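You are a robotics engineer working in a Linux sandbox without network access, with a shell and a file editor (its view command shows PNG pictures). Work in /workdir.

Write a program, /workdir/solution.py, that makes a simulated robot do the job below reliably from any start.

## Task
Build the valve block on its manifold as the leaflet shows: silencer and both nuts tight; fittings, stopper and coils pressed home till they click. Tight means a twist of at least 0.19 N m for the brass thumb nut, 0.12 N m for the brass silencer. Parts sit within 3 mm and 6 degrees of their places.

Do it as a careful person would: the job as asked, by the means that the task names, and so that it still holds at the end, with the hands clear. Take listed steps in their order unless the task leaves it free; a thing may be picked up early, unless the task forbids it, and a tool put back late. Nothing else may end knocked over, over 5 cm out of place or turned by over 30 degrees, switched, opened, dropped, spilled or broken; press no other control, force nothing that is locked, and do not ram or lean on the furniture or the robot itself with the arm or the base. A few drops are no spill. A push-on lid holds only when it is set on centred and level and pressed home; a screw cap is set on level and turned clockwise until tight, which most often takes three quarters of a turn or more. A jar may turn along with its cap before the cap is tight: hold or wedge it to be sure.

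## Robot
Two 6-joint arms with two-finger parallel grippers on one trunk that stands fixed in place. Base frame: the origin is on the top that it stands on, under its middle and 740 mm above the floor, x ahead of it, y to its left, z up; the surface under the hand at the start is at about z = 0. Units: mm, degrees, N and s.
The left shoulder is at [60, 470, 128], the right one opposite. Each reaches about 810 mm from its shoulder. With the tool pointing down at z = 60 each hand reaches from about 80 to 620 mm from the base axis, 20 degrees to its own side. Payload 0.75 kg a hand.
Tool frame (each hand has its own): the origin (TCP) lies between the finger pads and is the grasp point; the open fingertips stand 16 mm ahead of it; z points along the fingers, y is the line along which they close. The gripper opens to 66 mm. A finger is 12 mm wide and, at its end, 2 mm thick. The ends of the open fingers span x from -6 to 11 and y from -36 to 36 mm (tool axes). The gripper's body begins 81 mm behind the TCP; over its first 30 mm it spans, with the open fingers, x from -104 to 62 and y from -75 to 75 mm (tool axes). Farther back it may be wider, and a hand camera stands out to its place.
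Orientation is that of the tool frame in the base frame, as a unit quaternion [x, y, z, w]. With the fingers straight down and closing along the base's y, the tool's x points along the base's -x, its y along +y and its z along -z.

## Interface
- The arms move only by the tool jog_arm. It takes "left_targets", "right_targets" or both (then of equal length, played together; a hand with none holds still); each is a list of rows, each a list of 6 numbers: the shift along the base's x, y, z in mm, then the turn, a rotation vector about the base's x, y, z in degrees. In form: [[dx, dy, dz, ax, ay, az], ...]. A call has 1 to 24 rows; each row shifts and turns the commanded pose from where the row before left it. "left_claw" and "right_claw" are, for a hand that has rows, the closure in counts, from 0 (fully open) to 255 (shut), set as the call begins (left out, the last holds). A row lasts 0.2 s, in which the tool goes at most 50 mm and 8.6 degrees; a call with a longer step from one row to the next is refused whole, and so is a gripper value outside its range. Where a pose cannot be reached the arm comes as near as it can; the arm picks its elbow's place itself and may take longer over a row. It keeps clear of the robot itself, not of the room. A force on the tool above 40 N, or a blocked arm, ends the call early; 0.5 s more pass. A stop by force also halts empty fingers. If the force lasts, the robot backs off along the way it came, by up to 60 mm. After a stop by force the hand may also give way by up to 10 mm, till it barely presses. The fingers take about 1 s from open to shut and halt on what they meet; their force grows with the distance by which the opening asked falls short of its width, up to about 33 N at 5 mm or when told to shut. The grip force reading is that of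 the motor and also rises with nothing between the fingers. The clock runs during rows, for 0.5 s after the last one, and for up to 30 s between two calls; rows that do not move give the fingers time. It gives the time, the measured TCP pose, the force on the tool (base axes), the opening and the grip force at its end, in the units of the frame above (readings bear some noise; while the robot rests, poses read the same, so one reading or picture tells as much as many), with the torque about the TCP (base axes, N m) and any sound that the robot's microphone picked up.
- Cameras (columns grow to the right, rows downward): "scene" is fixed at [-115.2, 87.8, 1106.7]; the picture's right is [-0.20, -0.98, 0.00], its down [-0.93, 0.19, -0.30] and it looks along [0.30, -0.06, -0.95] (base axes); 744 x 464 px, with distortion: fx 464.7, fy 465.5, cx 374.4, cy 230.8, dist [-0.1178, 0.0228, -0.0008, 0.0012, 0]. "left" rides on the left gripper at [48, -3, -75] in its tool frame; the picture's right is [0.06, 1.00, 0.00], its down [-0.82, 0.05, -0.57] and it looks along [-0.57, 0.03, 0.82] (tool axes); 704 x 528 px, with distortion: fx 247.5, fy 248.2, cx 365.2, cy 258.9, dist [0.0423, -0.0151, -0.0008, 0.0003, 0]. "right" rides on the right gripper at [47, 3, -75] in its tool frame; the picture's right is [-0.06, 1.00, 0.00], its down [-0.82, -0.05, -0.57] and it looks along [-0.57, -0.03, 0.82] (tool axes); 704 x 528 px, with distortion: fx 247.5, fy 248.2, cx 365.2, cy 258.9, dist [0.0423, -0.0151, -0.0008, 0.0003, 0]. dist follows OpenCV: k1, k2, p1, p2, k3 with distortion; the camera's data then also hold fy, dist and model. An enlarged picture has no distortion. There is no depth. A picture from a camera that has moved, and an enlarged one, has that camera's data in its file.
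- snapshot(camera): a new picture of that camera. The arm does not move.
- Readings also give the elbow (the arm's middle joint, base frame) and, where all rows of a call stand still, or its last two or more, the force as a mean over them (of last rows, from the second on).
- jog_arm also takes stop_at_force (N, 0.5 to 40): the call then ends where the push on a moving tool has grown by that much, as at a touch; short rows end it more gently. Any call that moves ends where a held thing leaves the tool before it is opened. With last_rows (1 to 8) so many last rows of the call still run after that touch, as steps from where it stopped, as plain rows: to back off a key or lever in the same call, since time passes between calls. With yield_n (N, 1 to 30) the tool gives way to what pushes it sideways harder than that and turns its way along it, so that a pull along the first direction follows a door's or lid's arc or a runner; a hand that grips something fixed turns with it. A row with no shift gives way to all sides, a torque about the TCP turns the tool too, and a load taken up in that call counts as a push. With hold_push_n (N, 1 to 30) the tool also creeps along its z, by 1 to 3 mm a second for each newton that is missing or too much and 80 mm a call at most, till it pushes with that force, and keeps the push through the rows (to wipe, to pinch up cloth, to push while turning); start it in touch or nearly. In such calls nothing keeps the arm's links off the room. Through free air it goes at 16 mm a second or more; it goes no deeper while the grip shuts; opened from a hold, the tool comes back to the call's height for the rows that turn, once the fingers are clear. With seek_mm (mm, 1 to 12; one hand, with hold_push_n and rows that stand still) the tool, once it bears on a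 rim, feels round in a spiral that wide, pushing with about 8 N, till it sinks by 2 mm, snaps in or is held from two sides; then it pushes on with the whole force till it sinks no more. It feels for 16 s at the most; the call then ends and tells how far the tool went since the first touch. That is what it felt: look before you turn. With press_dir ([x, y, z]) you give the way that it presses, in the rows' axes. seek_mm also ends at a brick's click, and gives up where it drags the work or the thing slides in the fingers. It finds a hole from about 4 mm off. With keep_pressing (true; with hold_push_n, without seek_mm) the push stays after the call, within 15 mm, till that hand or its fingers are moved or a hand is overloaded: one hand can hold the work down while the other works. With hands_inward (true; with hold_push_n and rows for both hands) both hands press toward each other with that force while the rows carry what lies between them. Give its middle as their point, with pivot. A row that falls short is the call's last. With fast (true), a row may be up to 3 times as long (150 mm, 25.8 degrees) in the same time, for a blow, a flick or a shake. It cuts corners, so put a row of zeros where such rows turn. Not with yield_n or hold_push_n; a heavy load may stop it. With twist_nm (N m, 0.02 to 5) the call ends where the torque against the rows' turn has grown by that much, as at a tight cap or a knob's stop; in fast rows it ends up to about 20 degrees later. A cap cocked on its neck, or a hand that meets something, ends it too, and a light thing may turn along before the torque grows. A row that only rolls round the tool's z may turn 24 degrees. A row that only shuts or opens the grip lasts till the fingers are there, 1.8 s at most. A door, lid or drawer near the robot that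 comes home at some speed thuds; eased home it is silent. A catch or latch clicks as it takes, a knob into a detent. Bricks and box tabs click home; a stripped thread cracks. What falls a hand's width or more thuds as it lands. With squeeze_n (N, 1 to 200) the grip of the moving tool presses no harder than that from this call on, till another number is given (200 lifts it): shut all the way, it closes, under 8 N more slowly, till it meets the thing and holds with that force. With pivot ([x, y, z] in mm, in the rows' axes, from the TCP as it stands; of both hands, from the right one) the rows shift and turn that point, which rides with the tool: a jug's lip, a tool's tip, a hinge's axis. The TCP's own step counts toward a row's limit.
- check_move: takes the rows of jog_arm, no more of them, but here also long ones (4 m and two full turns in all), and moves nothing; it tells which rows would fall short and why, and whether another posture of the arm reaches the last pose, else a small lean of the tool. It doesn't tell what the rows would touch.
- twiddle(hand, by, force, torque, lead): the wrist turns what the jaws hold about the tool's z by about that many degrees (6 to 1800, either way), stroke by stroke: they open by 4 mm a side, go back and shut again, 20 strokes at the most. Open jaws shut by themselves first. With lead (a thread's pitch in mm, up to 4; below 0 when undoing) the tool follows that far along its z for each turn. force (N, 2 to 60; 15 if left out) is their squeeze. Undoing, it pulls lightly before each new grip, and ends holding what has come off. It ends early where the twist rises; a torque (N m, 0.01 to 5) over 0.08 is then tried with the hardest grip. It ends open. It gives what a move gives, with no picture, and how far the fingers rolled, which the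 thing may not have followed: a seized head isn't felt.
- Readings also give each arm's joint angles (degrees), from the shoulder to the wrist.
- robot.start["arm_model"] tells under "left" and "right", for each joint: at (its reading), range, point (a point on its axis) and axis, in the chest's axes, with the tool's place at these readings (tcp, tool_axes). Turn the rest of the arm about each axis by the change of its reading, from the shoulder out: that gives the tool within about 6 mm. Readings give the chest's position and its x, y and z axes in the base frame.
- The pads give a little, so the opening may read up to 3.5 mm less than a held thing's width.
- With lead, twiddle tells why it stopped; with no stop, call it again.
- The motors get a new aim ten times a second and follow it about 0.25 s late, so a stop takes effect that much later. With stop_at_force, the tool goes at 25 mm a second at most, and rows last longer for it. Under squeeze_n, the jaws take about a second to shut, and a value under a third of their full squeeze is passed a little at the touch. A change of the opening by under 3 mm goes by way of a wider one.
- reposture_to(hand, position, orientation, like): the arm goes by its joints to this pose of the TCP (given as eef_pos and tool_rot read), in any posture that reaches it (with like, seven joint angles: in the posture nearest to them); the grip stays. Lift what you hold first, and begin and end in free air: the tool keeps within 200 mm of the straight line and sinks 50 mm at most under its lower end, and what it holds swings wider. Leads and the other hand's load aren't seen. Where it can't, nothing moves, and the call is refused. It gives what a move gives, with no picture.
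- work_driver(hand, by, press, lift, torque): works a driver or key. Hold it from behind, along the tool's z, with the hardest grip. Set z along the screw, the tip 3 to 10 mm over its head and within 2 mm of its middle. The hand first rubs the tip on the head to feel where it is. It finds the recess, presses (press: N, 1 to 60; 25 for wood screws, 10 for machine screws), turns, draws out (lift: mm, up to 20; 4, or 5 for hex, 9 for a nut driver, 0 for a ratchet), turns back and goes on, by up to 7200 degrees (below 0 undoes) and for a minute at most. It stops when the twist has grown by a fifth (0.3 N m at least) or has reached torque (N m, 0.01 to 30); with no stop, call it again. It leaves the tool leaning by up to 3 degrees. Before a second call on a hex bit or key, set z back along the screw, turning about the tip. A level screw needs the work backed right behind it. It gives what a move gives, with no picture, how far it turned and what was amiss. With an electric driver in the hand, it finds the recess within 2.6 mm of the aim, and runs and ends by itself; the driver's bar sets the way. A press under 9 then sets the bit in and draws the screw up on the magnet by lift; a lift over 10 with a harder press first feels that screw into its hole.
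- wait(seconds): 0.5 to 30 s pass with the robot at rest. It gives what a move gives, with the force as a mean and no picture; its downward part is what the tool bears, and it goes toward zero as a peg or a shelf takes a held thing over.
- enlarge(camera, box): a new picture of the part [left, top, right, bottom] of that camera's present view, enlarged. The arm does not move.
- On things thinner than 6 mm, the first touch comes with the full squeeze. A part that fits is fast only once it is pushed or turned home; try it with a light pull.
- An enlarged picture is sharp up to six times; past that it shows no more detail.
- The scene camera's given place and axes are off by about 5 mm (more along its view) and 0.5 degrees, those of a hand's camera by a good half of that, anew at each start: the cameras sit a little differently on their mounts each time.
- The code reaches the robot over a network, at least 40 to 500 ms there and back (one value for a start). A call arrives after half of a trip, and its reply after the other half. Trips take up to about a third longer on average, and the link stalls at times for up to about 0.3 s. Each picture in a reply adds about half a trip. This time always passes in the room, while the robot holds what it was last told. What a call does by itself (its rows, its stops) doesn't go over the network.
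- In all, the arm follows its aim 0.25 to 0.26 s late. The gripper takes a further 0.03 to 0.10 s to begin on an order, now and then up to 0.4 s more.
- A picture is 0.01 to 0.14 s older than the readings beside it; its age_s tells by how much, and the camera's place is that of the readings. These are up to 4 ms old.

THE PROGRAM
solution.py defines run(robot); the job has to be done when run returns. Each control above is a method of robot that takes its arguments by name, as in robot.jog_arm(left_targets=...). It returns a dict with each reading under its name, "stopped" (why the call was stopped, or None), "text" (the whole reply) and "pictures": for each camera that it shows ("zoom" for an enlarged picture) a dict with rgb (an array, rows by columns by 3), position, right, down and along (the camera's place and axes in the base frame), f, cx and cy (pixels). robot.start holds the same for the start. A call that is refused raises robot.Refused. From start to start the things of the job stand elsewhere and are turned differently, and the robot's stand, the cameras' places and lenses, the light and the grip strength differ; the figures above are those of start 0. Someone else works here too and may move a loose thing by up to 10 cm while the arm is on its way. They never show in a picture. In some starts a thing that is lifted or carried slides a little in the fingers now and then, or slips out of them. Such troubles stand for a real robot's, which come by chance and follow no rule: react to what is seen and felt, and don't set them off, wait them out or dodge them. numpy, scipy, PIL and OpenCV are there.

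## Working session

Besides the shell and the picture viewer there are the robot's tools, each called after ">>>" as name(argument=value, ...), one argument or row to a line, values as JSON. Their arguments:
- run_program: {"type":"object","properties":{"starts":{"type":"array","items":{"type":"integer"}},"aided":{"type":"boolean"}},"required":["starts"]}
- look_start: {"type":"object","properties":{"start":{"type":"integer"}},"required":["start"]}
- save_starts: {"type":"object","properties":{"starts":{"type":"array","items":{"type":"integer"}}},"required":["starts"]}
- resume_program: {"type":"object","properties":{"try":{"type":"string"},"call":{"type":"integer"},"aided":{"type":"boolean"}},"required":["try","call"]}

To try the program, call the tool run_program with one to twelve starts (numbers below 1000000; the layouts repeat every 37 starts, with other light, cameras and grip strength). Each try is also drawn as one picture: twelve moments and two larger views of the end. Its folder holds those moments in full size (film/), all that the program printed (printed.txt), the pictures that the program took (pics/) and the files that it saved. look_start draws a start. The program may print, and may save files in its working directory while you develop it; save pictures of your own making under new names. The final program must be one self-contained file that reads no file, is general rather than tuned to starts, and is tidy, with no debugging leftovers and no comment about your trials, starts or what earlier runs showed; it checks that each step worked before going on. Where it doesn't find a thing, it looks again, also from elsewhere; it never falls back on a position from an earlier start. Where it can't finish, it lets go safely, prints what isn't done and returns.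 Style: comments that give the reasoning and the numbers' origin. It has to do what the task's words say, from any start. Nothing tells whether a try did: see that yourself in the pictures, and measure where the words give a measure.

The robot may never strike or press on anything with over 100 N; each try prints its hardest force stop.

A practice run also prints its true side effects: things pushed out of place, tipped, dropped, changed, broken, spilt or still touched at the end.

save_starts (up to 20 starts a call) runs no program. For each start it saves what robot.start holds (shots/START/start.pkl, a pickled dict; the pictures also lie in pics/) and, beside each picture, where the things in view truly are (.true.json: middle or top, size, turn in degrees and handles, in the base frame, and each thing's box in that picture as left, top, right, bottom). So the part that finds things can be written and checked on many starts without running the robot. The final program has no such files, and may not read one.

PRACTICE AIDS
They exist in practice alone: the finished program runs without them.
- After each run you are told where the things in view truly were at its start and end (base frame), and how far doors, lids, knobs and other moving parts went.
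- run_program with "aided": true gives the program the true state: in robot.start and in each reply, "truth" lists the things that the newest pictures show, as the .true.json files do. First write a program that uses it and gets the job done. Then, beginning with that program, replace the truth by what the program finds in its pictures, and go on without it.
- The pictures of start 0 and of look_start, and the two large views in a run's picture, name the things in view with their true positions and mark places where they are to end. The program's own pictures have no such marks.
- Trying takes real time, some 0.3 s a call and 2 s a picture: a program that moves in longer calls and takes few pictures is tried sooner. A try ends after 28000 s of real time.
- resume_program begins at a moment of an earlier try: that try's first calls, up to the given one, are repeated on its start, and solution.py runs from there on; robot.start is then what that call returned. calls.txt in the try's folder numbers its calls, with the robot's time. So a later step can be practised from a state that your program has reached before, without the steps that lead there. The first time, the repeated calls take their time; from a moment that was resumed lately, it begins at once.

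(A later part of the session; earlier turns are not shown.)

```bash
cd /workdir; cat src/c_shapes.py
```

```text
# ----------------------------------------------------------------------------------------------
# Shapes, as unions of convex solids. Sizes were measured in enlarged pictures.
# ----------------------------------------------------------------------------------------------

def ring(radius, z, count, x=0.0, y=0.0):
    a = (np.arange(count) + 0.5) * 2 * np.pi / count
    return np.c_[x + radius * np.cos(a), y + radius * np.sin(a), np.full(count, float(z))]


def ring_edge(radius, z, spacing, x=0.0, y=0.0):
    """Points of a level circle, and its direction at each."""
    points = ring(radius, z, max(10, int(2 * np.pi * radius / spacing)), x, y)
    return points, np.cross(EZ, unit(points - (x, y, z)))


def straight_edge(a, b, spacing):
    count = max(2, int(norm(b - a) / spacing))
    return a + (b - a) * (np.arange(count)[:, None] + 0.5) / count, np.tile(unit(b - a), (count, 1))


class Solid:
    """A convex solid, kept as its corners and its faces' planes."""

    def __init__(self, corners, colour=None):
        self.corners, self.colour = np.array(corners, float), colour
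        self.planes = np.unique(ConvexHull(self.corners).equations.round(5), axis=0)
        self.middle, self.low, self.high = self.corners.mean(0), self.corners.min(0), self.corners.max(0)
        self.radius = np.linalg.norm(self.corners - self.middle, axis=1).max()

    def distance(self, points):
        """How far points lie outside (exact before a face, too small before an edge)."""
        return (points @ self.planes[:, :3].T + self.planes[:, 3]).max(-1)

    def hides(self, points, eye, grow):
        """Whether the solid, grown by so much, lies between each point and the eye."""
        start = points @ self.planes[:, :3].T + self.planes[:, 3] - grow
        rate = self.planes[:, :3] @ eye + self.planes[:, 3] - grow - start
        cut = -start / np.where(abs(rate) < 1e-9, 1e-9, rate)
        enter = np.where(rate < 0, cut, 0).max(1, initial=0)
        leave = np.where(rate >= 0, cut, 1).min(1, initial=1)
        return enter < leave

    def edges(self, eye, spacing):
        return []


class Box(Solid):
    def __init__(self, x, y, z, colour=None):
        super().__init__(list(itertools.product(x, y, z)), colour)
        self.ends = np.array([x, y, z], float)

    def edges(self, eye, spacing):
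        facing = np.c_[eye < self.ends[:, 0], eye > self.ends[:, 1]]
        found = []
        for along, i, j in itertools.product(range(3), (0, 1), (0, 1)):
            first, second = (along + 1) % 3, (along + 2) % 3
            if facing[first, i] or facing[second, j]:
                ends = np.zeros((2, 3))
                ends[:, along], ends[:, first], ends[:, second] = self.ends[along], self.ends[first, i], self.ends[second, j]
                found.append(straight_edge(*ends, spacing))
        return found

    def surface(self, spacing):
        grid = np.stack(np.meshgrid(*[np.linspace(a, b, int((b - a) / spacing) + 2) for a, b in self.ends]), -1)
        grid = grid.reshape(-1, 3)
        return grid[self.distance(grid) > -1e-6]


class Round(Solid):
    """An upright cylinder or cone."""

    def __init__(self, radius, z, colour=None, top_radius=None, x=0.0, y=0.0):
        self.radii, self.z, self.at = (radius, top_radius or radius), z, (x, y)
        super().__init__(np.vstack([ring(r, h, 20, x, y) for r, h in zip(self.radii, z)]), colour)

    def edges(self, eye, spacing):
        found = [ring_edge(r, h, spacing, *self.at) for r, h in zip(self.radii, self.z)]
        # The sides' outline lies where a plane through the eye touches the cone.
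        away = eye[:2] - self.at
        widening = (self.radii[1] - self.radii[0]) / (self.z[1] - self.z[0])
        share = (self.radii[0] + widening * (eye[2] - self.z[0])) / max(norm(away), 1e-6)
        for sign in (-1, 1) if abs(share) < 0.9 else ():
            a = heading(away) * RAD + sign * np.arccos(share)
            ends = [vec(self.at[0] + r * np.cos(a), self.at[1] + r * np.sin(a), h) for r, h in zip(self.radii, self.z)]
            found.append(straight_edge(*ends, spacing))
        return found

    def surface(self, spacing):
        count = int((self.z[1] - self.z[0]) / spacing) + 2
        rings = [ring_edge(r, h, spacing, *self.at)[0]
                 for r, h in zip(np.linspace(*self.radii, count), np.linspace(*self.z, count))]
        return np.vstack(rings + [[[*self.at, h] for h in self.z]])


class Shape:
    """Solids and the circles (x, y, z, radius) that show on them. Upright, it stands on z = 0."""

    def __init__(self, solids, circles=(), spacing=4.0):
        self.solids, self.circles = solids, circles
        self.corners = np.vstack([s.corners for s in solids])
        self.middle = (self.corners.min(0) + self.corners.max(0)) / 2
        self.radius = np.linalg.norm(self.corners - self.middle, axis=1).max()
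        self.height = self.corners[:, 2].max()
        self.skin = np.vstack([s.surface(spacing) for s in solids])
        self.colours = sorted({s.colour for s in solids} - {None})

    def resting(self, R):
        """The pose, turned by R, that rests on z = 0 with its middle over the origin."""
        return pose((*-(R @ self.middle)[:2], -(self.corners @ R[2]).min()), R)

    def edges(self, eye, spacing):
        """Points and directions of the edges that an eye sees, all in the shape's own frame."""
        found = [edge for solid in self.solids for edge in solid.edges(eye, spacing)]
        found += [ring_edge(r, z, spacing * 0.7, x, y) for x, y, z, r in self.circles]
        points, directions = (np.vstack(part) for part in zip(*found))
        seen = ~np.any([solid.hides(points, eye, -0.2) for solid in self.solids], 0)
        return points[seen], directions[seen]


# The manifold's frame has its origin on the top face, in the middle of the rows of ports.
DECK = 26.0  # height of that face over the table
STATIONS = (63.0, 21.0, -21.0, -63.0)  # y of the four valves, from the left
FRONT = -48.0  # x of the holes for silencer, fittings and stopper
EXHAUST = 102.0  # y of the silencer's hole
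POSTS = ((-12.0, 100.0), (-12.0, -100.0))
STEM = 16.0  # x of a valve's stem
MANIFOLD_FACE = Shape([Box((-66, 36), (-118, 118), (-DECK, 0))],
                      [(x, y, 0, 3.25) for x in (-9, 0, 9) for y in STATIONS]
                      + [(FRONT, y, 0, 4.05) for y in STATIONS] + [(FRONT, EXHAUST, 0, 5.1)], 6.0)
MANIFOLD_TOP = Box((-62, 32), (-114, 114), (-0.1, 0))
MANIFOLD_PINS = Shape([Round(2.5, (0, 15), x=x, y=y) for x in (-20, 20) for y in STATIONS]
                      + [Round(r, z, x=x, y=y) for x, y in POSTS for r, z in ((7, (0, 36)), (2.9, (36, 59.5)))], spacing=3.0)
MANIFOLD_TABS = [Box((-27, -3), y, (-DECK, 8 - DECK)) for y in ((118, 138), (-138, -118))]
MANIFOLD = Shape(MANIFOLD_FACE.solids + MANIFOLD_PINS.solids + MANIFOLD_TABS, MANIFOLD_FACE.circles, 3.0)
MANIFOLD_MARKS = Shape(MANIFOLD_FACE.solids + MANIFOLD_PINS.solids, MANIFOLD_FACE.circles)
MAST_FOOT = Shape([Round(60, (0, 95))], spacing=8.0)
MAST = Shape([Round(45, (0, 80)), Round(30, (80, 900))], spacing=12.0)
MAST_POSE = pose((0, 0, 95), rot(EY * -19))
ARM_BASE = Shape([Round(106, (0, 12)), Round(80, (12, 160))], spacing=8.0)
# The leaflet is an A3 sheet on a stand that leans back by 30 degrees; its frame is on the table.
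LEAFLET = Shape([Box((-1, 0), (-210, 210), (0, 297))], spacing=100.0)
LEAFLET_LEAN = pose((0, 0, 7), rot(EY * 30))
STAND = Shape([Box((-8, 12), (-219, 219), (-6, 307))], spacing=10.0)
STAND_FOOT = Shape([Box((0, 175), (-219, 219), (0, 12))], spacing=12.0)


class Kind:
    """A kind of part.

    grips lists how fingers can take it: the heading of the closing axis, the width across that,
    the spots that the pads may lie on, and the lowest height for the fingertips.
    turns are the turns about its upright axis that leave it the same; tumbles are the other ways
    in which it can come to rest, as turns from upright.
    """

    def __init__(self, name, shape, grips, turns, tumbles=()):
        self.name, self.shape, self.grips, self.turns = name, shape, grips, turns
        self.round = len(turns) > 2
        self.rests = [shape.resting(rot(turn)) for turn in [(0, 0, 0), *tumbles]]


def valve(name, colour):
    solids = [Box((-28, 28), (-11, 11), (0, 10)), Box((-28, 28), (-11, 11), (10, 28), colour)]
    stem = [Round(4.5, (28, 45), x=STEM), Round(4.5, (45, 46), None, 3.5, STEM)] * (colour != "white")
    grips = [(0, 22, [(x, 0, 21) for x in (0, -12, 12)], 12), (90, 56, [(0, 0, 21)], 12)]
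    tumbles = [(90, 0, 0), (0, 90, 0)] + ([(-90, 0, 0), (0, -90, 0), (0, 203, 0)] if stem else [(180, 0, 0)])
    return Kind(name, Shape(solids + stem), grips, (0,) if stem else (0, 180), tumbles)


def turned_part(name, solids, circles, width, height, lowest):
    return Kind(name, Shape(solids, circles, 3.0), [(0, width, [(0, 0, height)], lowest)], range(0, 360, 15),
                [(0, 90, 0), (0, 180, 0)])


SILENCER = turned_part("silencer", [Round(4.9, (0, 8), "brass"), Round(11.8, (8, 22), "brass"),
                                    Round(10, (22, 42), "bronze", 8), Round(8, (42, 44), "bronze", 6)], (), 23.6, 18, 11)
FITTING = turned_part("fitting", [Round(3.9, (0, 10)), Round(7.5, (10, 16)), Round(7.5, (16, 32), "blue")],
                      [(0, 0, 32, 2.9)], 15, 25, 17.5)
STOPPER = turned_part("stopper", [Round(3.9, (0, 10), "red"), Round(7.5, (10, 26), "red"), Round(7.5, (26, 28), "red", 5.7)],
                      (), 15, 19, 12)
NUT = turned_part("thumb nut", [Round(7, (0, 6), "brass"), Round(13, (6, 18), "brass")], [(0, 0, 18, 3.3)], 26, 13, 7)
COIL = turned_part("coil", [Round(11, (0, 24), "black"), Round(4, (24, 25), "red")], (), 22, 16, 8)
SEAL = Kind("seal", Shape([Box((-28, 28), (-11, 11), (0, 8), "orange")], [(x, 0, 8, 3.1) for x in (-20, -9, 0, 9, 20)]),
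            [(0, 22, [(x, 0, 5.5) for x in (0, -10, 10, -18, 18)], 1.5), (90, 56, [(0, 0, 5.5)], 1.5)], (0, 180), [(90, 0, 0)])
STRAP = Kind("strap", Shape([Box((-9, 9), (-114, 114), (0, 10), "dark")], [(0, y, 10, 3.4) for y in (-100, 100)]),
             [(90, 18, [(0, y, 7) for y in (0, -20, 20, -42, 42)], 2)], (0, 180), [(0, 90, 0)])
RACK = Kind("rack", Shape([Box((-18, 18), (-94, 94), (0, 16), "dark")], [(0, y, 16, 4.2) for y in range(-76, 77, 38)]), [], (0, 180))
VALVES = [valve(colour + " valve", colour) for colour in ("blue", "green", "yellow")] + [valve("blanking block", "white")]


def finger(side):
    """A finger's hull at zero opening: x from, x to, inner and outer y, for four heights z."""
    levels = ((TIP, -5, 7, 0, 2), (0, -11, 13, 1.3, 8.5), (-45, -31, 30, 5, 27), (-73, -33, 27, 6, 28))
    return Solid([(x, side * y, z) for z, x0, x1, y0, y1 in levels for x in (x0, x1) for y in (y0, y1)])


FINGERS = {side: finger(side) for side in (-1, 1)}
# The rest of the hand, with 5 mm to spare all round.
HAND_BODY = (Box((-45, 36), (-82, 82), (-107, -67)),  # the rail of the fingers
             Box((25, 68), (-17, 17), (-99, -66)),  # the hand's camera
             Box((-122, -35), (-37, 37), (-145, -86)),  # the bracket opposite
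             Box((-47, 45), (-45, 45), (-235, -100)))  # the wrist
LINK = Round(50, (-40, 340))  # generous for the upper arm and the forearm


def fingers_at(T, opening):
    return [(FINGERS[side], T @ pose((0, side * opening / 2, 0))) for side in FINGERS]
```

```bash
cd /workdir; cat src/d_vision.py
```

```text
# ----------------------------------------------------------------------------------------------
# Pictures, and fitting a known shape to the edges in one
# ----------------------------------------------------------------------------------------------

class View:
    """A picture with its lens and the best guess T at its camera's true pose."""

    def __init__(self, picture, T=None):
        self.rgb = picture["rgb"]
        self.size = np.array(self.rgb.shape[1::-1])
        self.focal = vec(picture["f"], picture.get("fy", picture["f"]))
        self.centre = vec(picture["cx"], picture["cy"])
        self.dist = np.array(picture.get("dist", np.zeros(5)), float)
        self.T = camera_pose(picture) if T is None else T
        self.blockers = []  # (solid, pose) of what rides in front of the camera

    def smooth(self):
        return cv2.GaussianBlur(self.rgb.astype(np.float32), (0, 0), 0.7)

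    def project(self, points):
        local = carry(inv(self.T), points)
        depth = np.maximum(local[..., 2], 1.0)
        x, y = local[..., 0] / depth, local[..., 1] / depth
        k1, k2, p1, p2, k3 = self.dist
        r2 = np.minimum(x * x + y * y, 3.5)  # past the picture's corners the polynomial turns back
        gain = 1 + r2 * (k1 + r2 * (k2 + r2 * k3))
        bent = np.stack([x * gain + 2 * p1 * x * y + p2 * (r2 + 2 * x * x),
                         y * gain + p1 * (r2 + 2 * y * y) + 2 * p2 * x * y], -1)
        return bent * self.focal + self.centre

    def rays(self, pixels):
        flat = (np.asarray(pixels, float).reshape(-1, 1, 2) - self.centre) / self.focal
        flat = cv2.undistortPointsIter(flat, np.eye(3), self.dist, None, None, (3, 20, 1e-7))[:, 0]
        return np.c_[flat, np.ones(len(flat))] @ self.T[:3, :3].T

    def on_level(self, pixels, z):
        rays = self.rays(pixels)
        return self.T[:3, 3] + rays * (z - self.T[2, 3]) / np.minimum(rays[:, 2:], -1e-3)

    def scale_at(self, point):
        """Pixels to the millimetre."""
        return self.focal[0] / max(carry(inv(self.T), point)[2], 1.0)

    def inside(self, pixels, border=0):
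        return ((pixels >= border) & (pixels <= self.size - 1 - border)).all(-1)

    def lookup(self, image, points):
        """An image's values where these points show; zero for those outside it."""
        pixels = self.project(points)
        spots = np.clip(np.rint(pixels), 0, self.size - 1).astype(int)
        return image[spots[..., 1], spots[..., 0]] * self.inside(pixels)

    def hidden(self, points, blockers, grow):
        covered = np.zeros(len(points), bool)
        for solid, T in blockers:
            back = inv(T)
            covered |= solid.hides(carry(back, points), carry(back, self.T[:3, 3]), grow)
        return covered

    def cover(self, bodies, grow=0.0):
        """The pixels that these (solid, pose) pairs fill, each grown by so many millimetres."""
        mask = np.zeros(self.size[::-1], np.uint8)
        for solid, T in bodies:
            polygon = self.silhouette(solid, T)
            if polygon is not None:
                cv2.fillPoly(mask, [np.rint(polygon * 16).astype(np.int32)], 1, cv2.LINE_8, 4)
                width = int(2 * grow * self.scale_at(carry(T, solid.middle)))
                if width:
                    cv2.polylines(mask, [np.rint(polygon).astype(np.int32)], True, 1, min(width, 60))
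        return mask > 0

    def silhouette(self, solid, T):
        """A solid's outline in pixels, with its sides bent as the lens bends them."""
        local = carry(inv(self.T) @ T, solid.corners)
        ahead, behind = local[local[:, 2] > 5], local[local[:, 2] <= 5]
        if not len(ahead):
            return None
        if len(behind):
            share = (ahead[:, None, 2:] - 5) / (ahead[:, None, 2:] - behind[None, :, 2:])
            ahead = np.vstack([ahead, (ahead[:, None] + share * (behind[None] - ahead[:, None])).reshape(-1, 3)])
        hull = cv2.convexHull((ahead[:, :2] / ahead[:, 2:]).astype(np.float32))[:, 0]
        if self.dist.any():
            shares = np.linspace(0, 1, int(np.clip(8 * np.ptp(hull), 1, 24)), endpoint=False)[:, None]
            hull = (hull[:, None] + (np.roll(hull, -1, 0) - hull)[:, None] * shares).reshape(-1, 2)
        return np.clip(self.project(carry(self.T, np.c_[hull, np.ones(len(hull))] * 100)), -30000, 30000)

    def sample(self, pixels):
        pixels = pixels.astype(np.float32)
        return cv2.remap(self.smooth, pixels[..., 0], pixels[..., 1], cv2.INTER_LINEAR, borderMode=cv2.BORDER_REPLICATE)

    def contrast(self, pixels, normals, offsets):
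        """The change of colour per pixel along each normal, at the given even offsets."""
        step = offsets[1] - offsets[0]
        wide = np.r_[offsets[0] - step, offsets, offsets[-1] + step]
        spots = pixels[:, None] + normals[:, None] * wide[:, None]
        along = normals[:, None, ::-1] * (-1.5, 1.5)  # a mean along the edge quiets the grain
        colours = (self.sample(spots - along) + self.sample(spots) + self.sample(spots + along)) / 3
        return np.linalg.norm(colours[:, 2:] - colours[:, :-2], axis=-1) / (2 * step)


class Fit:
    """The pose at which a shape's edges lie best on a picture's.

    spread gives how far the guess may be off, along and about the axes of the frame pivot, which
    rides with the shape. A random search picks the right edges; least squares then polish.
    T is the result, support the share of the visible edges found, and sharpness the inverse
    covariance that the picture alone gives, in the pivot's frame.
    """

    def __init__(self, view, shape, guess, spread, blockers=(), pivot=None, grow=0.7):
        self.view, self.shape, self.grow = view, shape, grow
        self.blockers = list(view.blockers) + list(blockers)
        self.pivot = pose(shape.middle) if pivot is None else pivot
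        self.guess, self.spread = guess, np.maximum(np.array(spread, float), 1e-4)
        self.spacing = max(5 / view.scale_at(carry(guess, shape.middle)), shape.radius / 45)
        self.T, self.support, self.count, self.sharpness = guess, 0.0, 0, np.zeros((6, 6))
        change = np.zeros(6)
        if len(self.outline(change)[0]) < 15:
            return
        change = self.search(self.search(change, self.spread), self.spread / 4)
        for window in (3.0, 2.0, 1.5, 1.5):
            change = self.polish(change, window)
        self.change, self.T = change, self.placed(change)

    def placed(self, change):
        return altered(self.guess @ self.pivot, change) @ inv(self.pivot)

    def outline(self, change):
        """Pixels and normals of the visible edges, and how they move along those with the pose."""
        view, T = self.view, self.placed(change)
        points, directions = self.shape.edges(carry(inv(T), view.T[:3, 3]), self.spacing)
        world = carry(T, points)
        keep = view.inside(view.project(world), 4) & ~view.hidden(world, self.blockers, self.grow)
        points, directions, pixels = points[keep], directions[keep], view.project(world[keep])
        normals = unit(view.project(carry(T, points + 0.05 * directions)) - pixels)[:, ::-1] * (1, -1)
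        slopes = [((view.project(carry(self.placed(change + 0.01 * e), points)) - pixels) * normals).sum(1) / 0.01
                  for e in np.eye(6)]
        return pixels, normals, np.transpose(slopes)

    def search(self, change, spread):
        pixels, normals, slopes = self.outline(change)
        if len(pixels) < 15:
            return change
        swings = np.linalg.norm(slopes * spread, axis=1)
        reach = int(np.clip(2.8 * swings.max(), 4, 90))
        strength = np.tanh(self.view.contrast(pixels, normals, np.arange(-reach, reach + 1.0)) / 9)
        rows, random = np.arange(len(pixels)), np.random.default_rng(0)
        best, width = np.zeros((1, 6)), 1.2
        for _ in range(7):  # the fittest poses breed, in ever smaller steps
            blur = 1 + 2 * int(np.median(swings) * width / 6)
            table = cv2.blur(maximum_filter1d(strength, blur, axis=1), (max(3, blur), 1))
            trials = best[random.integers(len(best), size=700)] + random.normal(size=(700, 6)) * spread * width
            trials[:len(best)] = best
            columns = np.clip(np.rint(trials @ slopes.T).astype(int) + reach, 0, 2 * reach)
            score = table[rows, columns].mean(1) - 0.004 * (((change + trials) / self.spread) ** 2).sum(1)
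            best, width = trials[np.argsort(-score)[:12]], width * 0.55
        return change + best[0]

    def polish(self, change, window):
        pixels, normals, slopes = self.outline(change)
        self.count = len(pixels)
        if self.count < 15:
            return change
        offsets = np.arange(-window - 1, window + 1.01, 0.5)
        strength = self.view.contrast(pixels, normals, offsets)
        rows, peak = np.arange(self.count), 2 + strength[:, 2:-2].argmax(1)
        before, top, after = (strength[rows, peak + k] for k in (-2, 0, 2))
        found = (top > 3.0) & (top >= np.maximum(before, after))
        miss = offsets[peak] + np.clip(0.5 * (before - after) / np.minimum(before - 2 * top + after, -1e-3), -0.5, 0.5)
        step, trust = np.zeros(6), found * np.tanh(top / 12)
        for _ in range(4):
            weight = trust / (1 + ((miss - slopes @ step) / (window / 3)) ** 2)
            self.sharpness = slopes.T @ (slopes * weight[:, None])  # as if each point were good to 1 px
            step = np.linalg.solve(self.sharpness + np.diag(self.spread ** -2),
                                   slopes.T @ (weight * miss) - change / self.spread ** 2)
        self.good = found & (abs(miss - slopes @ step) < 1.0)
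        self.support, self.pixels = self.good.mean(), pixels
        return change + step


def facing(view, T, point):
    """A frame at a point of the body at T (in the body's axes), its z along the line of sight."""
    sight = unit(point - carry(inv(T), view.T[:3, 3]))
    return pose(point, swing(-EZ, sight) @ DOWN)


class TopView:
    """A picture redrawn as a map of the level z; seen tells which cells the picture covers."""

    def __init__(self, view, z, xs, ys, cell):
        self.corner, self.cell, self.z = vec(xs[0], ys[0]), cell, z
        x, y = np.meshgrid(np.arange(*xs, cell), np.arange(*ys, cell), indexing="ij")
        points = np.stack([x, y, np.full(x.shape, z)], -1)
        self.grey = view.sample(view.project(points)).mean(-1)
        self.seen = view.lookup(~view.cover(view.blockers, 3.0), points)

    def matches(self, draw, size, yaws, scales):
        """(likeness, pose) of the best place for each turn of a pattern, the best first.

        draw(paint) lays the pattern down by calls of paint(polygon, brightness).
        """
        def relief(image, weight):
            around = cv2.GaussianBlur(image * weight, (0, 0), 8) / (cv2.GaussianBlur(weight, (0, 0), 8) + 1e-4)
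            return cv2.GaussianBlur(np.tanh((image - around) / 25) * weight, (0, 0), 1.2)

        half, found = int(size / 2 / self.cell), []
        image = np.pad(relief(self.grey, self.seen.astype(np.float32)), half)
        for yaw, scale in itertools.product(yaws, scales):
            canvas = np.zeros((2 * half + 1,) * 2, np.uint8) + 128

            def paint(polygon, brightness):
                spots = (polygon @ rot(EZ * yaw).T)[:, 1::-1] * scale / self.cell + half
                cv2.fillConvexPoly(canvas, np.rint(spots * 16).astype(np.int32), 128 + brightness, cv2.LINE_AA, 4)

            draw(paint)
            pattern = relief(canvas.astype(np.float32), np.ones(canvas.shape, np.float32))
            likeness = cv2.matchTemplate(image, pattern, cv2.TM_CCORR) / (pattern ** 2).sum()
            at = np.unravel_index(likeness.argmax(), likeness.shape)
            found.append((likeness.max(), pose((*(self.corner + vec(*at) * self.cell), self.z), rot(EZ * yaw))))
        return sorted(found, key=lambda match: -match[0])


def find_manifold(view):
    """The best fit of the manifold in a picture whose camera's pose may be degrees off."""
    def draw(paint):
        paint(MANIFOLD_FACE.solids[0].corners[[1, 3, 7, 5]], 25)
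        for x, y, _, radius in MANIFOLD_FACE.circles:
            paint(ring(radius, 0, 10, x, y), -70 if x > FRONT else -10)

    matches = TopView(view, DECK, (100, 620), (-330, 330), 2.0).matches(draw, 300, range(-32, 33, 4), (0.95, 1.0, 1.05))
    fits = [Fit(view, MANIFOLD_FACE, T, (3, 3, 14, 3.5, 3.5, 2.5), [(s, T) for s in MANIFOLD_PINS.solids],
                facing(view, T, vec(-15, 0, 0)), 2.0) for _, T in matches[:4]]
    return max(fits, key=lambda fit: fit.support * min(fit.count, 150))


def paper_ends(view, T):
    """The share of a leaflet's visible rim at which it is brighter 4 mm inside than 4 mm outside."""
    points, directions = LEAFLET.edges(vec(-500, 0, 150), 8.0)
    inward = np.cross(directions, EX)
    inward *= np.sign(((LEAFLET.middle - points) * inward).sum(1))[:, None]
    seen = view.inside(view.project(carry(T, points)), 4) & ~view.hidden(carry(T, points), view.blockers, 2.0)
    inner, outer = (view.lookup(view.smooth.mean(-1), carry(T, points + inward * way)) for way in (4, -4))
    return (inner > 1.04 * outer)[seen].sum() / max(seen.sum(), 40)
```

```bash
cd /workdir; cat src/e_cell.py
```

```text
# ----------------------------------------------------------------------------------------------
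# The work cell: what stands where, and how a hand gets about and looks
# ----------------------------------------------------------------------------------------------

class Thing:
    def __init__(self, name, shape, T):
        self.name, self.shape, self.T = name, shape, T

    def middle(self):
        return carry(self.T, self.shape.middle)


class Part(Thing):
    """A loose part, until it has a seat."""

    def __init__(self, kind, T):
        super().__init__(kind.name, kind.shape, T)
        self.kind, self.seat = kind, None


def bodies_of(things):
    return [(solid, thing.T) for thing in things for solid in thing.shape.solids]


class Room:
    """The things to keep clear of, as a cloud of points on their skins."""

    def __init__(self, things):
        self.clouds = [carry(thing.T, thing.shape.skin) for thing in things]
        self.middles = np.array([thing.middle() for thing in things])
        self.radii = np.array([thing.shape.radius for thing in things])

    def clearance(self, T, opening, load=(), cap=30.0, floor=0.0):
        """The least gap, up to cap, round a hand at T and its load of (solid, pose in the tool).

        The table counts against the fingertips as if it lay lower by floor.
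        """
        bodies = fingers_at(np.eye(4), opening) + [(box, np.eye(4)) for box in HAND_BODY] + list(load)
        lowest = [carry(T @ place, solid.corners)[:, 2].min() for solid, place in bodies]
        gap = min(cap, min(lowest[:2]) + floor, *lowest[2:])
        for solid, place in bodies:
            if gap <= -3:
                break
            at = T @ place
            near = np.linalg.norm(self.middles - carry(at, solid.middle), axis=1) < self.radii + solid.radius + gap
            if near.any():
                points = carry(inv(at), np.vstack([self.clouds[i] for i in np.flatnonzero(near)]))
                points = points[(abs(points - (solid.low + solid.high) / 2) < (solid.high - solid.low) / 2 + gap).all(1)]
                gap = min(gap, solid.distance(points).min(initial=gap))
        return gap


class Cell:
    def __init__(self, robot):
        self.robot = robot
        self.arms = [Arm(robot, hand) for hand in ("left", "right")]
        self.things = [Thing("mast", MAST, MAST_POSE), Thing("mast's foot", MAST_FOOT, np.eye(4))]
        self.things += [Thing("arm base", ARM_BASE, pose((*arm.chain.shoulder[:2], 0))) for arm in self.arms]
        self.manifold = None
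        self.sightings = []

    def room(self, without=()):
        return Room([thing for thing in self.things if thing not in without])

    # Getting about

    def raised(self, arm, q, lift, pull):
        """q with the wrist so much higher and nearer to the shoulder, and the tool turned alike."""
        T, points, _ = arm.chain.forward(q)
        wrist = points[4] - arm.chain.shoulder
        height = wrist[2] + lift
        longest = arm.chain.upper + arm.chain.fore - 8
        radius = min(max(norm(wrist[:2]) - pull, min(norm(wrist[:2]), 260)), np.sqrt(max(longest ** 2 - height ** 2, 1)))
        found = arm.chain.solve(shifted(T, np.r_[unit(wrist[:2]) * radius, height] - wrist))
        return found if arm.margin(found) > 0 else q

    def route(self, arm, goal):
        """A path to the joint readings goal: the lowest of a few that keeps clear of everything."""
        room, load = self.room([arm.held]), arm.load()

        def gap(q):
            return room.clearance(arm.true_pose(q), arm.opening, load)

        ends = [(arm.true_pose(q)[:3, 3], gap(q)) for q in (arm.q, goal)]

        def spare(q):  # the gap asked for grows with the distance from a tight start or goal
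            here = arm.true_pose(q)[:3, 3]
            return gap(q) - min(25, *[0.8 * end - 1 + 0.15 * norm(here - point) for point, end in ends])

        best = (-np.inf, None)
        for lift, pull in ((0, 0), (40, 0), (80, 0), (0, 60), (50, 80), (130, 40), (100, 160), (160, 260)):
            stops = [arm.q, self.raised(arm, arm.q, lift, pull), self.raised(arm, goal, lift, pull), goal]
            worst = min(spare(q) for a, b in zip(stops, stops[1:]) for q in arm.sweep(a, b, 20))
            if worst > best[0]:
                best = (worst, stops)
            if worst >= 0:
                break
        if best[0] < -10:
            raise Trouble("no free way was found for the %s hand" % arm.hand)
        return [q for a, b in zip(best[1], best[1][1:]) for q in arm.sweep(a, b)]

    def other(self, arm):
        return self.arms[arm is self.arms[0]]

    def in_the_way(self, arm):
        """Whether the other hand is near the middle of the table."""
        return self.other(arm).true_pose()[1, 3] * arm.side > -330

    def travel(self, arm, goal):
        if self.in_the_way(arm):
            self.park(self.other(arm))
        self.go(arm, goal)

    def go(self, arm, goal):
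        for _ in range(3):
            if arm.follow(self.route(arm, goal)):
                return
        raise Trouble("the %s arm was stopped on its way: %s" % (arm.hand, arm.reply["stopped"]))

    def park(self, arm):
        self.go(arm, arm.joints_for(pose(arm.chain.shoulder * (1, 1, 0) + (260, 0, 230), DOWN)))

    # Looking

    def lens(self, arm, q, opening):
        """A view with no picture: what the hand's camera would take in at the readings q."""
        view = View(self.robot.start["pictures"][arm.hand], arm.true_pose(q) @ arm.mount)
        view.blockers = fingers_at(arm.true_pose(q), opening)
        return view

    def note(self, *values):
        pass

    def look(self, arm, points=None, zoom=6.0):
        """A picture from the hand's camera; given points, the part of it that holds them."""
        box = None
        if points is not None:
            lens = self.lens(arm, arm.q, arm.opening)
            pixels = np.clip(lens.project(points), 0, lens.size)
            size = lens.size * np.clip((np.ptp(pixels, axis=0) / lens.size).max(), 1 / zoom, 1)
            corner = np.clip((pixels.min(0) + pixels.max(0) - size) / 2, 0, lens.size - size)
            if size[0] < 0.8 * lens.size[0]:
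                box = [int(v) for v in np.r_[corner, corner + size]]
        if box:
            picture = self.robot.enlarge(camera=arm.hand, box=box)["pictures"]["zoom"]
        else:
            picture = self.robot.snapshot(camera=arm.hand)["pictures"][arm.hand]
        arm.read_camera(picture)
        view = View(picture, arm.true_pose() @ arm.mount)
        view.blockers = fingers_at(arm.true_pose(), arm.opening)
        return view

    def viewpoint(self, arm, target, distance, roll=0.0, lean=0.0, side=0.0):
        """Joint readings that show target just over the fingertips, or None.

        The hand is rolled from its arm's plane, and leans outward and sideways by about as much as
        asked: more outward where the arm is too short.
        """
        room, load = self.room([arm.held]), arm.load()
        outward = rot(EZ * heading(target - arm.chain.shoulder))
        sight = unit(vec(-0.15, 0, 1))
        for more, far in sorted(itertools.product((0, -10, 10, 20, 30, 40, 50), (0, 40, 80, 140)), key=lambda c: abs(c[0]) * 3 + c[1]):
            R = outward @ rot((side, -min(lean + more, 55), 0)) @ rot(EZ * roll) @ DOWN
            T = pose(target - R @ (sight * (distance + far) + arm.mount[:3, 3]), R)
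            q = arm.joints_for(T)
            if arm.margin(q) > 5 and room.clearance(T, arm.opening, load) >= 28:
                return q
        return None

    # Calibration

    def find_manifold(self, arm):
        """Look for the manifold from high up, from one place after another."""
        first = [self.manifold.middle()] if self.manifold else []
        for target in first + [vec(x, y * arm.side, DECK) for x, y in ((300, 0), (300, 130), (220, -100), (400, -100), (180, 100), (420, 120))]:
            goal = self.viewpoint(arm, target, 380, roll=-heading(target - arm.chain.shoulder))
            if goal is not None:
                self.travel(arm, goal)
                fit = find_manifold(self.look(arm))
                if fit.support > 0.7 and fit.count > 200:
                    return fit
        raise Trouble("the manifold was not found")

    def calibrate(self):
        """Find the joints' offsets, the cameras' mounts, the manifold and the leaflet."""
        wall = Thing("the room behind the manifold", Shape([Box((140, 300), (-300, 300), (-DECK, 300))], spacing=15.0), None)
        overviews = []
        for arm in self.arms:
            fit = self.find_manifold(arm)
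            overviews.append((arm, arm.q, fit.view))
            if not self.manifold:
                self.manifold = Thing("manifold", MANIFOLD, pose((*fit.T[:2, 3], DECK), rot(EZ * heading(fit.T[:3, 0]))))
                self.things += [self.manifold, wall]
            self.note_sighting(arm, fit)
            # Distance, roll, lean and side lean vary as widely as the job's own poses will.
            for distance, roll, lean, side in ((270, -10, 0, 0), (240, 100, 0, 0), (240, 50, 10, 22), (230, 0, 40, 0),
                                               (380, -30, 45, 0), (250, -70, 10, -20), (230, 40, -10, 0)):
                wall.T = self.manifold.T
                goal = self.viewpoint(arm, carry(wall.T, (-15, 35 * arm.side, 0)), distance, roll * arm.side, lean, side * arm.side)
                if goal is not None:
                    self.travel(arm, goal)
                    self.sight_manifold(arm, self.look(arm, carry(wall.T, MANIFOLD_FACE.corners * 1.25)), 7.0)
            if sum(seen[0] is arm for seen in self.sightings) < 4:
                raise Trouble("the %s camera saw the manifold too seldom to be trusted" % arm.hand)
        self.find_leaflet(overviews, wall)

    def sight_manifold(self, arm, view, play):
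        M = self.manifold.T
        fit = Fit(view, MANIFOLD_FACE, M, (play, play, play, 2, 2, 2), [(s, M) for s in MANIFOLD_PINS.solids],
                  facing(view, M, vec(-15, 0, 0)), 2.0)
        if fit.support > 0.65 and fit.count > 120:
            self.note_sighting(arm, fit)

    def find_leaflet(self, overviews, wall):
        """Put the leaflet's stand in the place of the wall that stood in for it, if it is found."""
        M = shifted(self.manifold.T, -EZ * DECK)
        for further in [None] + [(arm, y) for y in (0, 150, -150) for arm in self.arms]:
            if further:
                arm, y = further
                goal = self.viewpoint(arm, carry(M, (100, y, 0)), 400, 40 * arm.side, 20)
                if goal is None:
                    continue
                self.travel(arm, goal)
                view = self.look(arm)
                overviews = [(arm, arm.q, view)]
            for arm, q, view in overviews:
                view.T, view.blockers = arm.true_pose(q) @ arm.mount, fingers_at(arm.true_pose(q), OPEN)
            views, foot = [view for _, _, view in overviews], inv(LEAFLET_LEAN)
            fits = [Fit(view, LEAFLET, M @ pose((x, y, 0)) @ LEAFLET_LEAN, (12, 12, 1, 0.2, 0.4, 3.5), pivot=foot)
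                    for view in views for x in (170, 205, 240) for y in range(-105, 106, 30)]
            # The lines printed on it can pass for its rim in one view, but the paper must end at the rim.
            fit = max(fits, key=lambda fit: fit.support + np.mean([paper_ends(view, fit.T) for view in views]))
            self.note("leaflet", fit.support, fit.count, [round(paper_ends(view, fit.T), 2) for view in views], fit.T)
            if fit.support > 0.75 and fit.count > 70:
                self.things.remove(wall)
                self.things += [Thing("leaflet", STAND, fit.T), Thing("leaflet's foot", STAND_FOOT, fit.T @ inv(LEAFLET_LEAN))]
                return

    def note_sighting(self, arm, fit):
        """Add a view of the manifold, and fit everything to all views so far."""
        spread = np.linalg.inv(fit.sharpness + 1e-6 * np.eye(6)) + np.diag(vec(0.2, 0.2, 0.3, 0.06, 0.06, 0.05) ** 2)
        weight = np.linalg.inv(np.linalg.cholesky(spread))
        self.sightings.append((arm, arm.q, inv(fit.view.T) @ fit.T @ fit.pivot, fit.pivot, weight))
        # Per arm: six offsets, and the mount's error as the task gives it; then the manifold's place.
        doubt = np.r_[np.tile(vec(2, 2, 2, 2.5, 2.5, 2.5, 3, 3, 3, 0.3, 0.3, 0.3), 2), 50, 50, 0.3, 10]

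        def misfit(x):
            M = self.manifold.T @ pose(x[24:27], rot(EZ * x[27]))
            M[2, 3] = DECK + x[26]
            rows = []
            for who, q, seen, pivot, root in self.sightings:
                own = x[12 * self.arms.index(who):]
                camera = who.true_pose(q, own[:6]) @ altered(who.given_mount, own[6:12])
                miss = root @ change_between(camera @ seen, M @ pivot)
                rows.append(miss / (1 + miss @ miss / 40) ** 0.25)  # a bad view counts for less
            return np.r_[np.ravel(rows), x / doubt]

        guess = np.r_[np.ravel([np.r_[a.offset, change_between(a.given_mount, a.mount)] for a in self.arms]), np.zeros(4)]
        x = least_squares(misfit, guess, x_scale=doubt, method="lm", ftol=1e-3).x
        for who, own in zip(self.arms, x[:24].reshape(2, 12)):
            who.offset, who.mount = own[:6], altered(who.given_mount, own[6:])
        self.manifold.T = self.manifold.T @ pose((x[24], x[25], 0), rot(EZ * x[27]))
```

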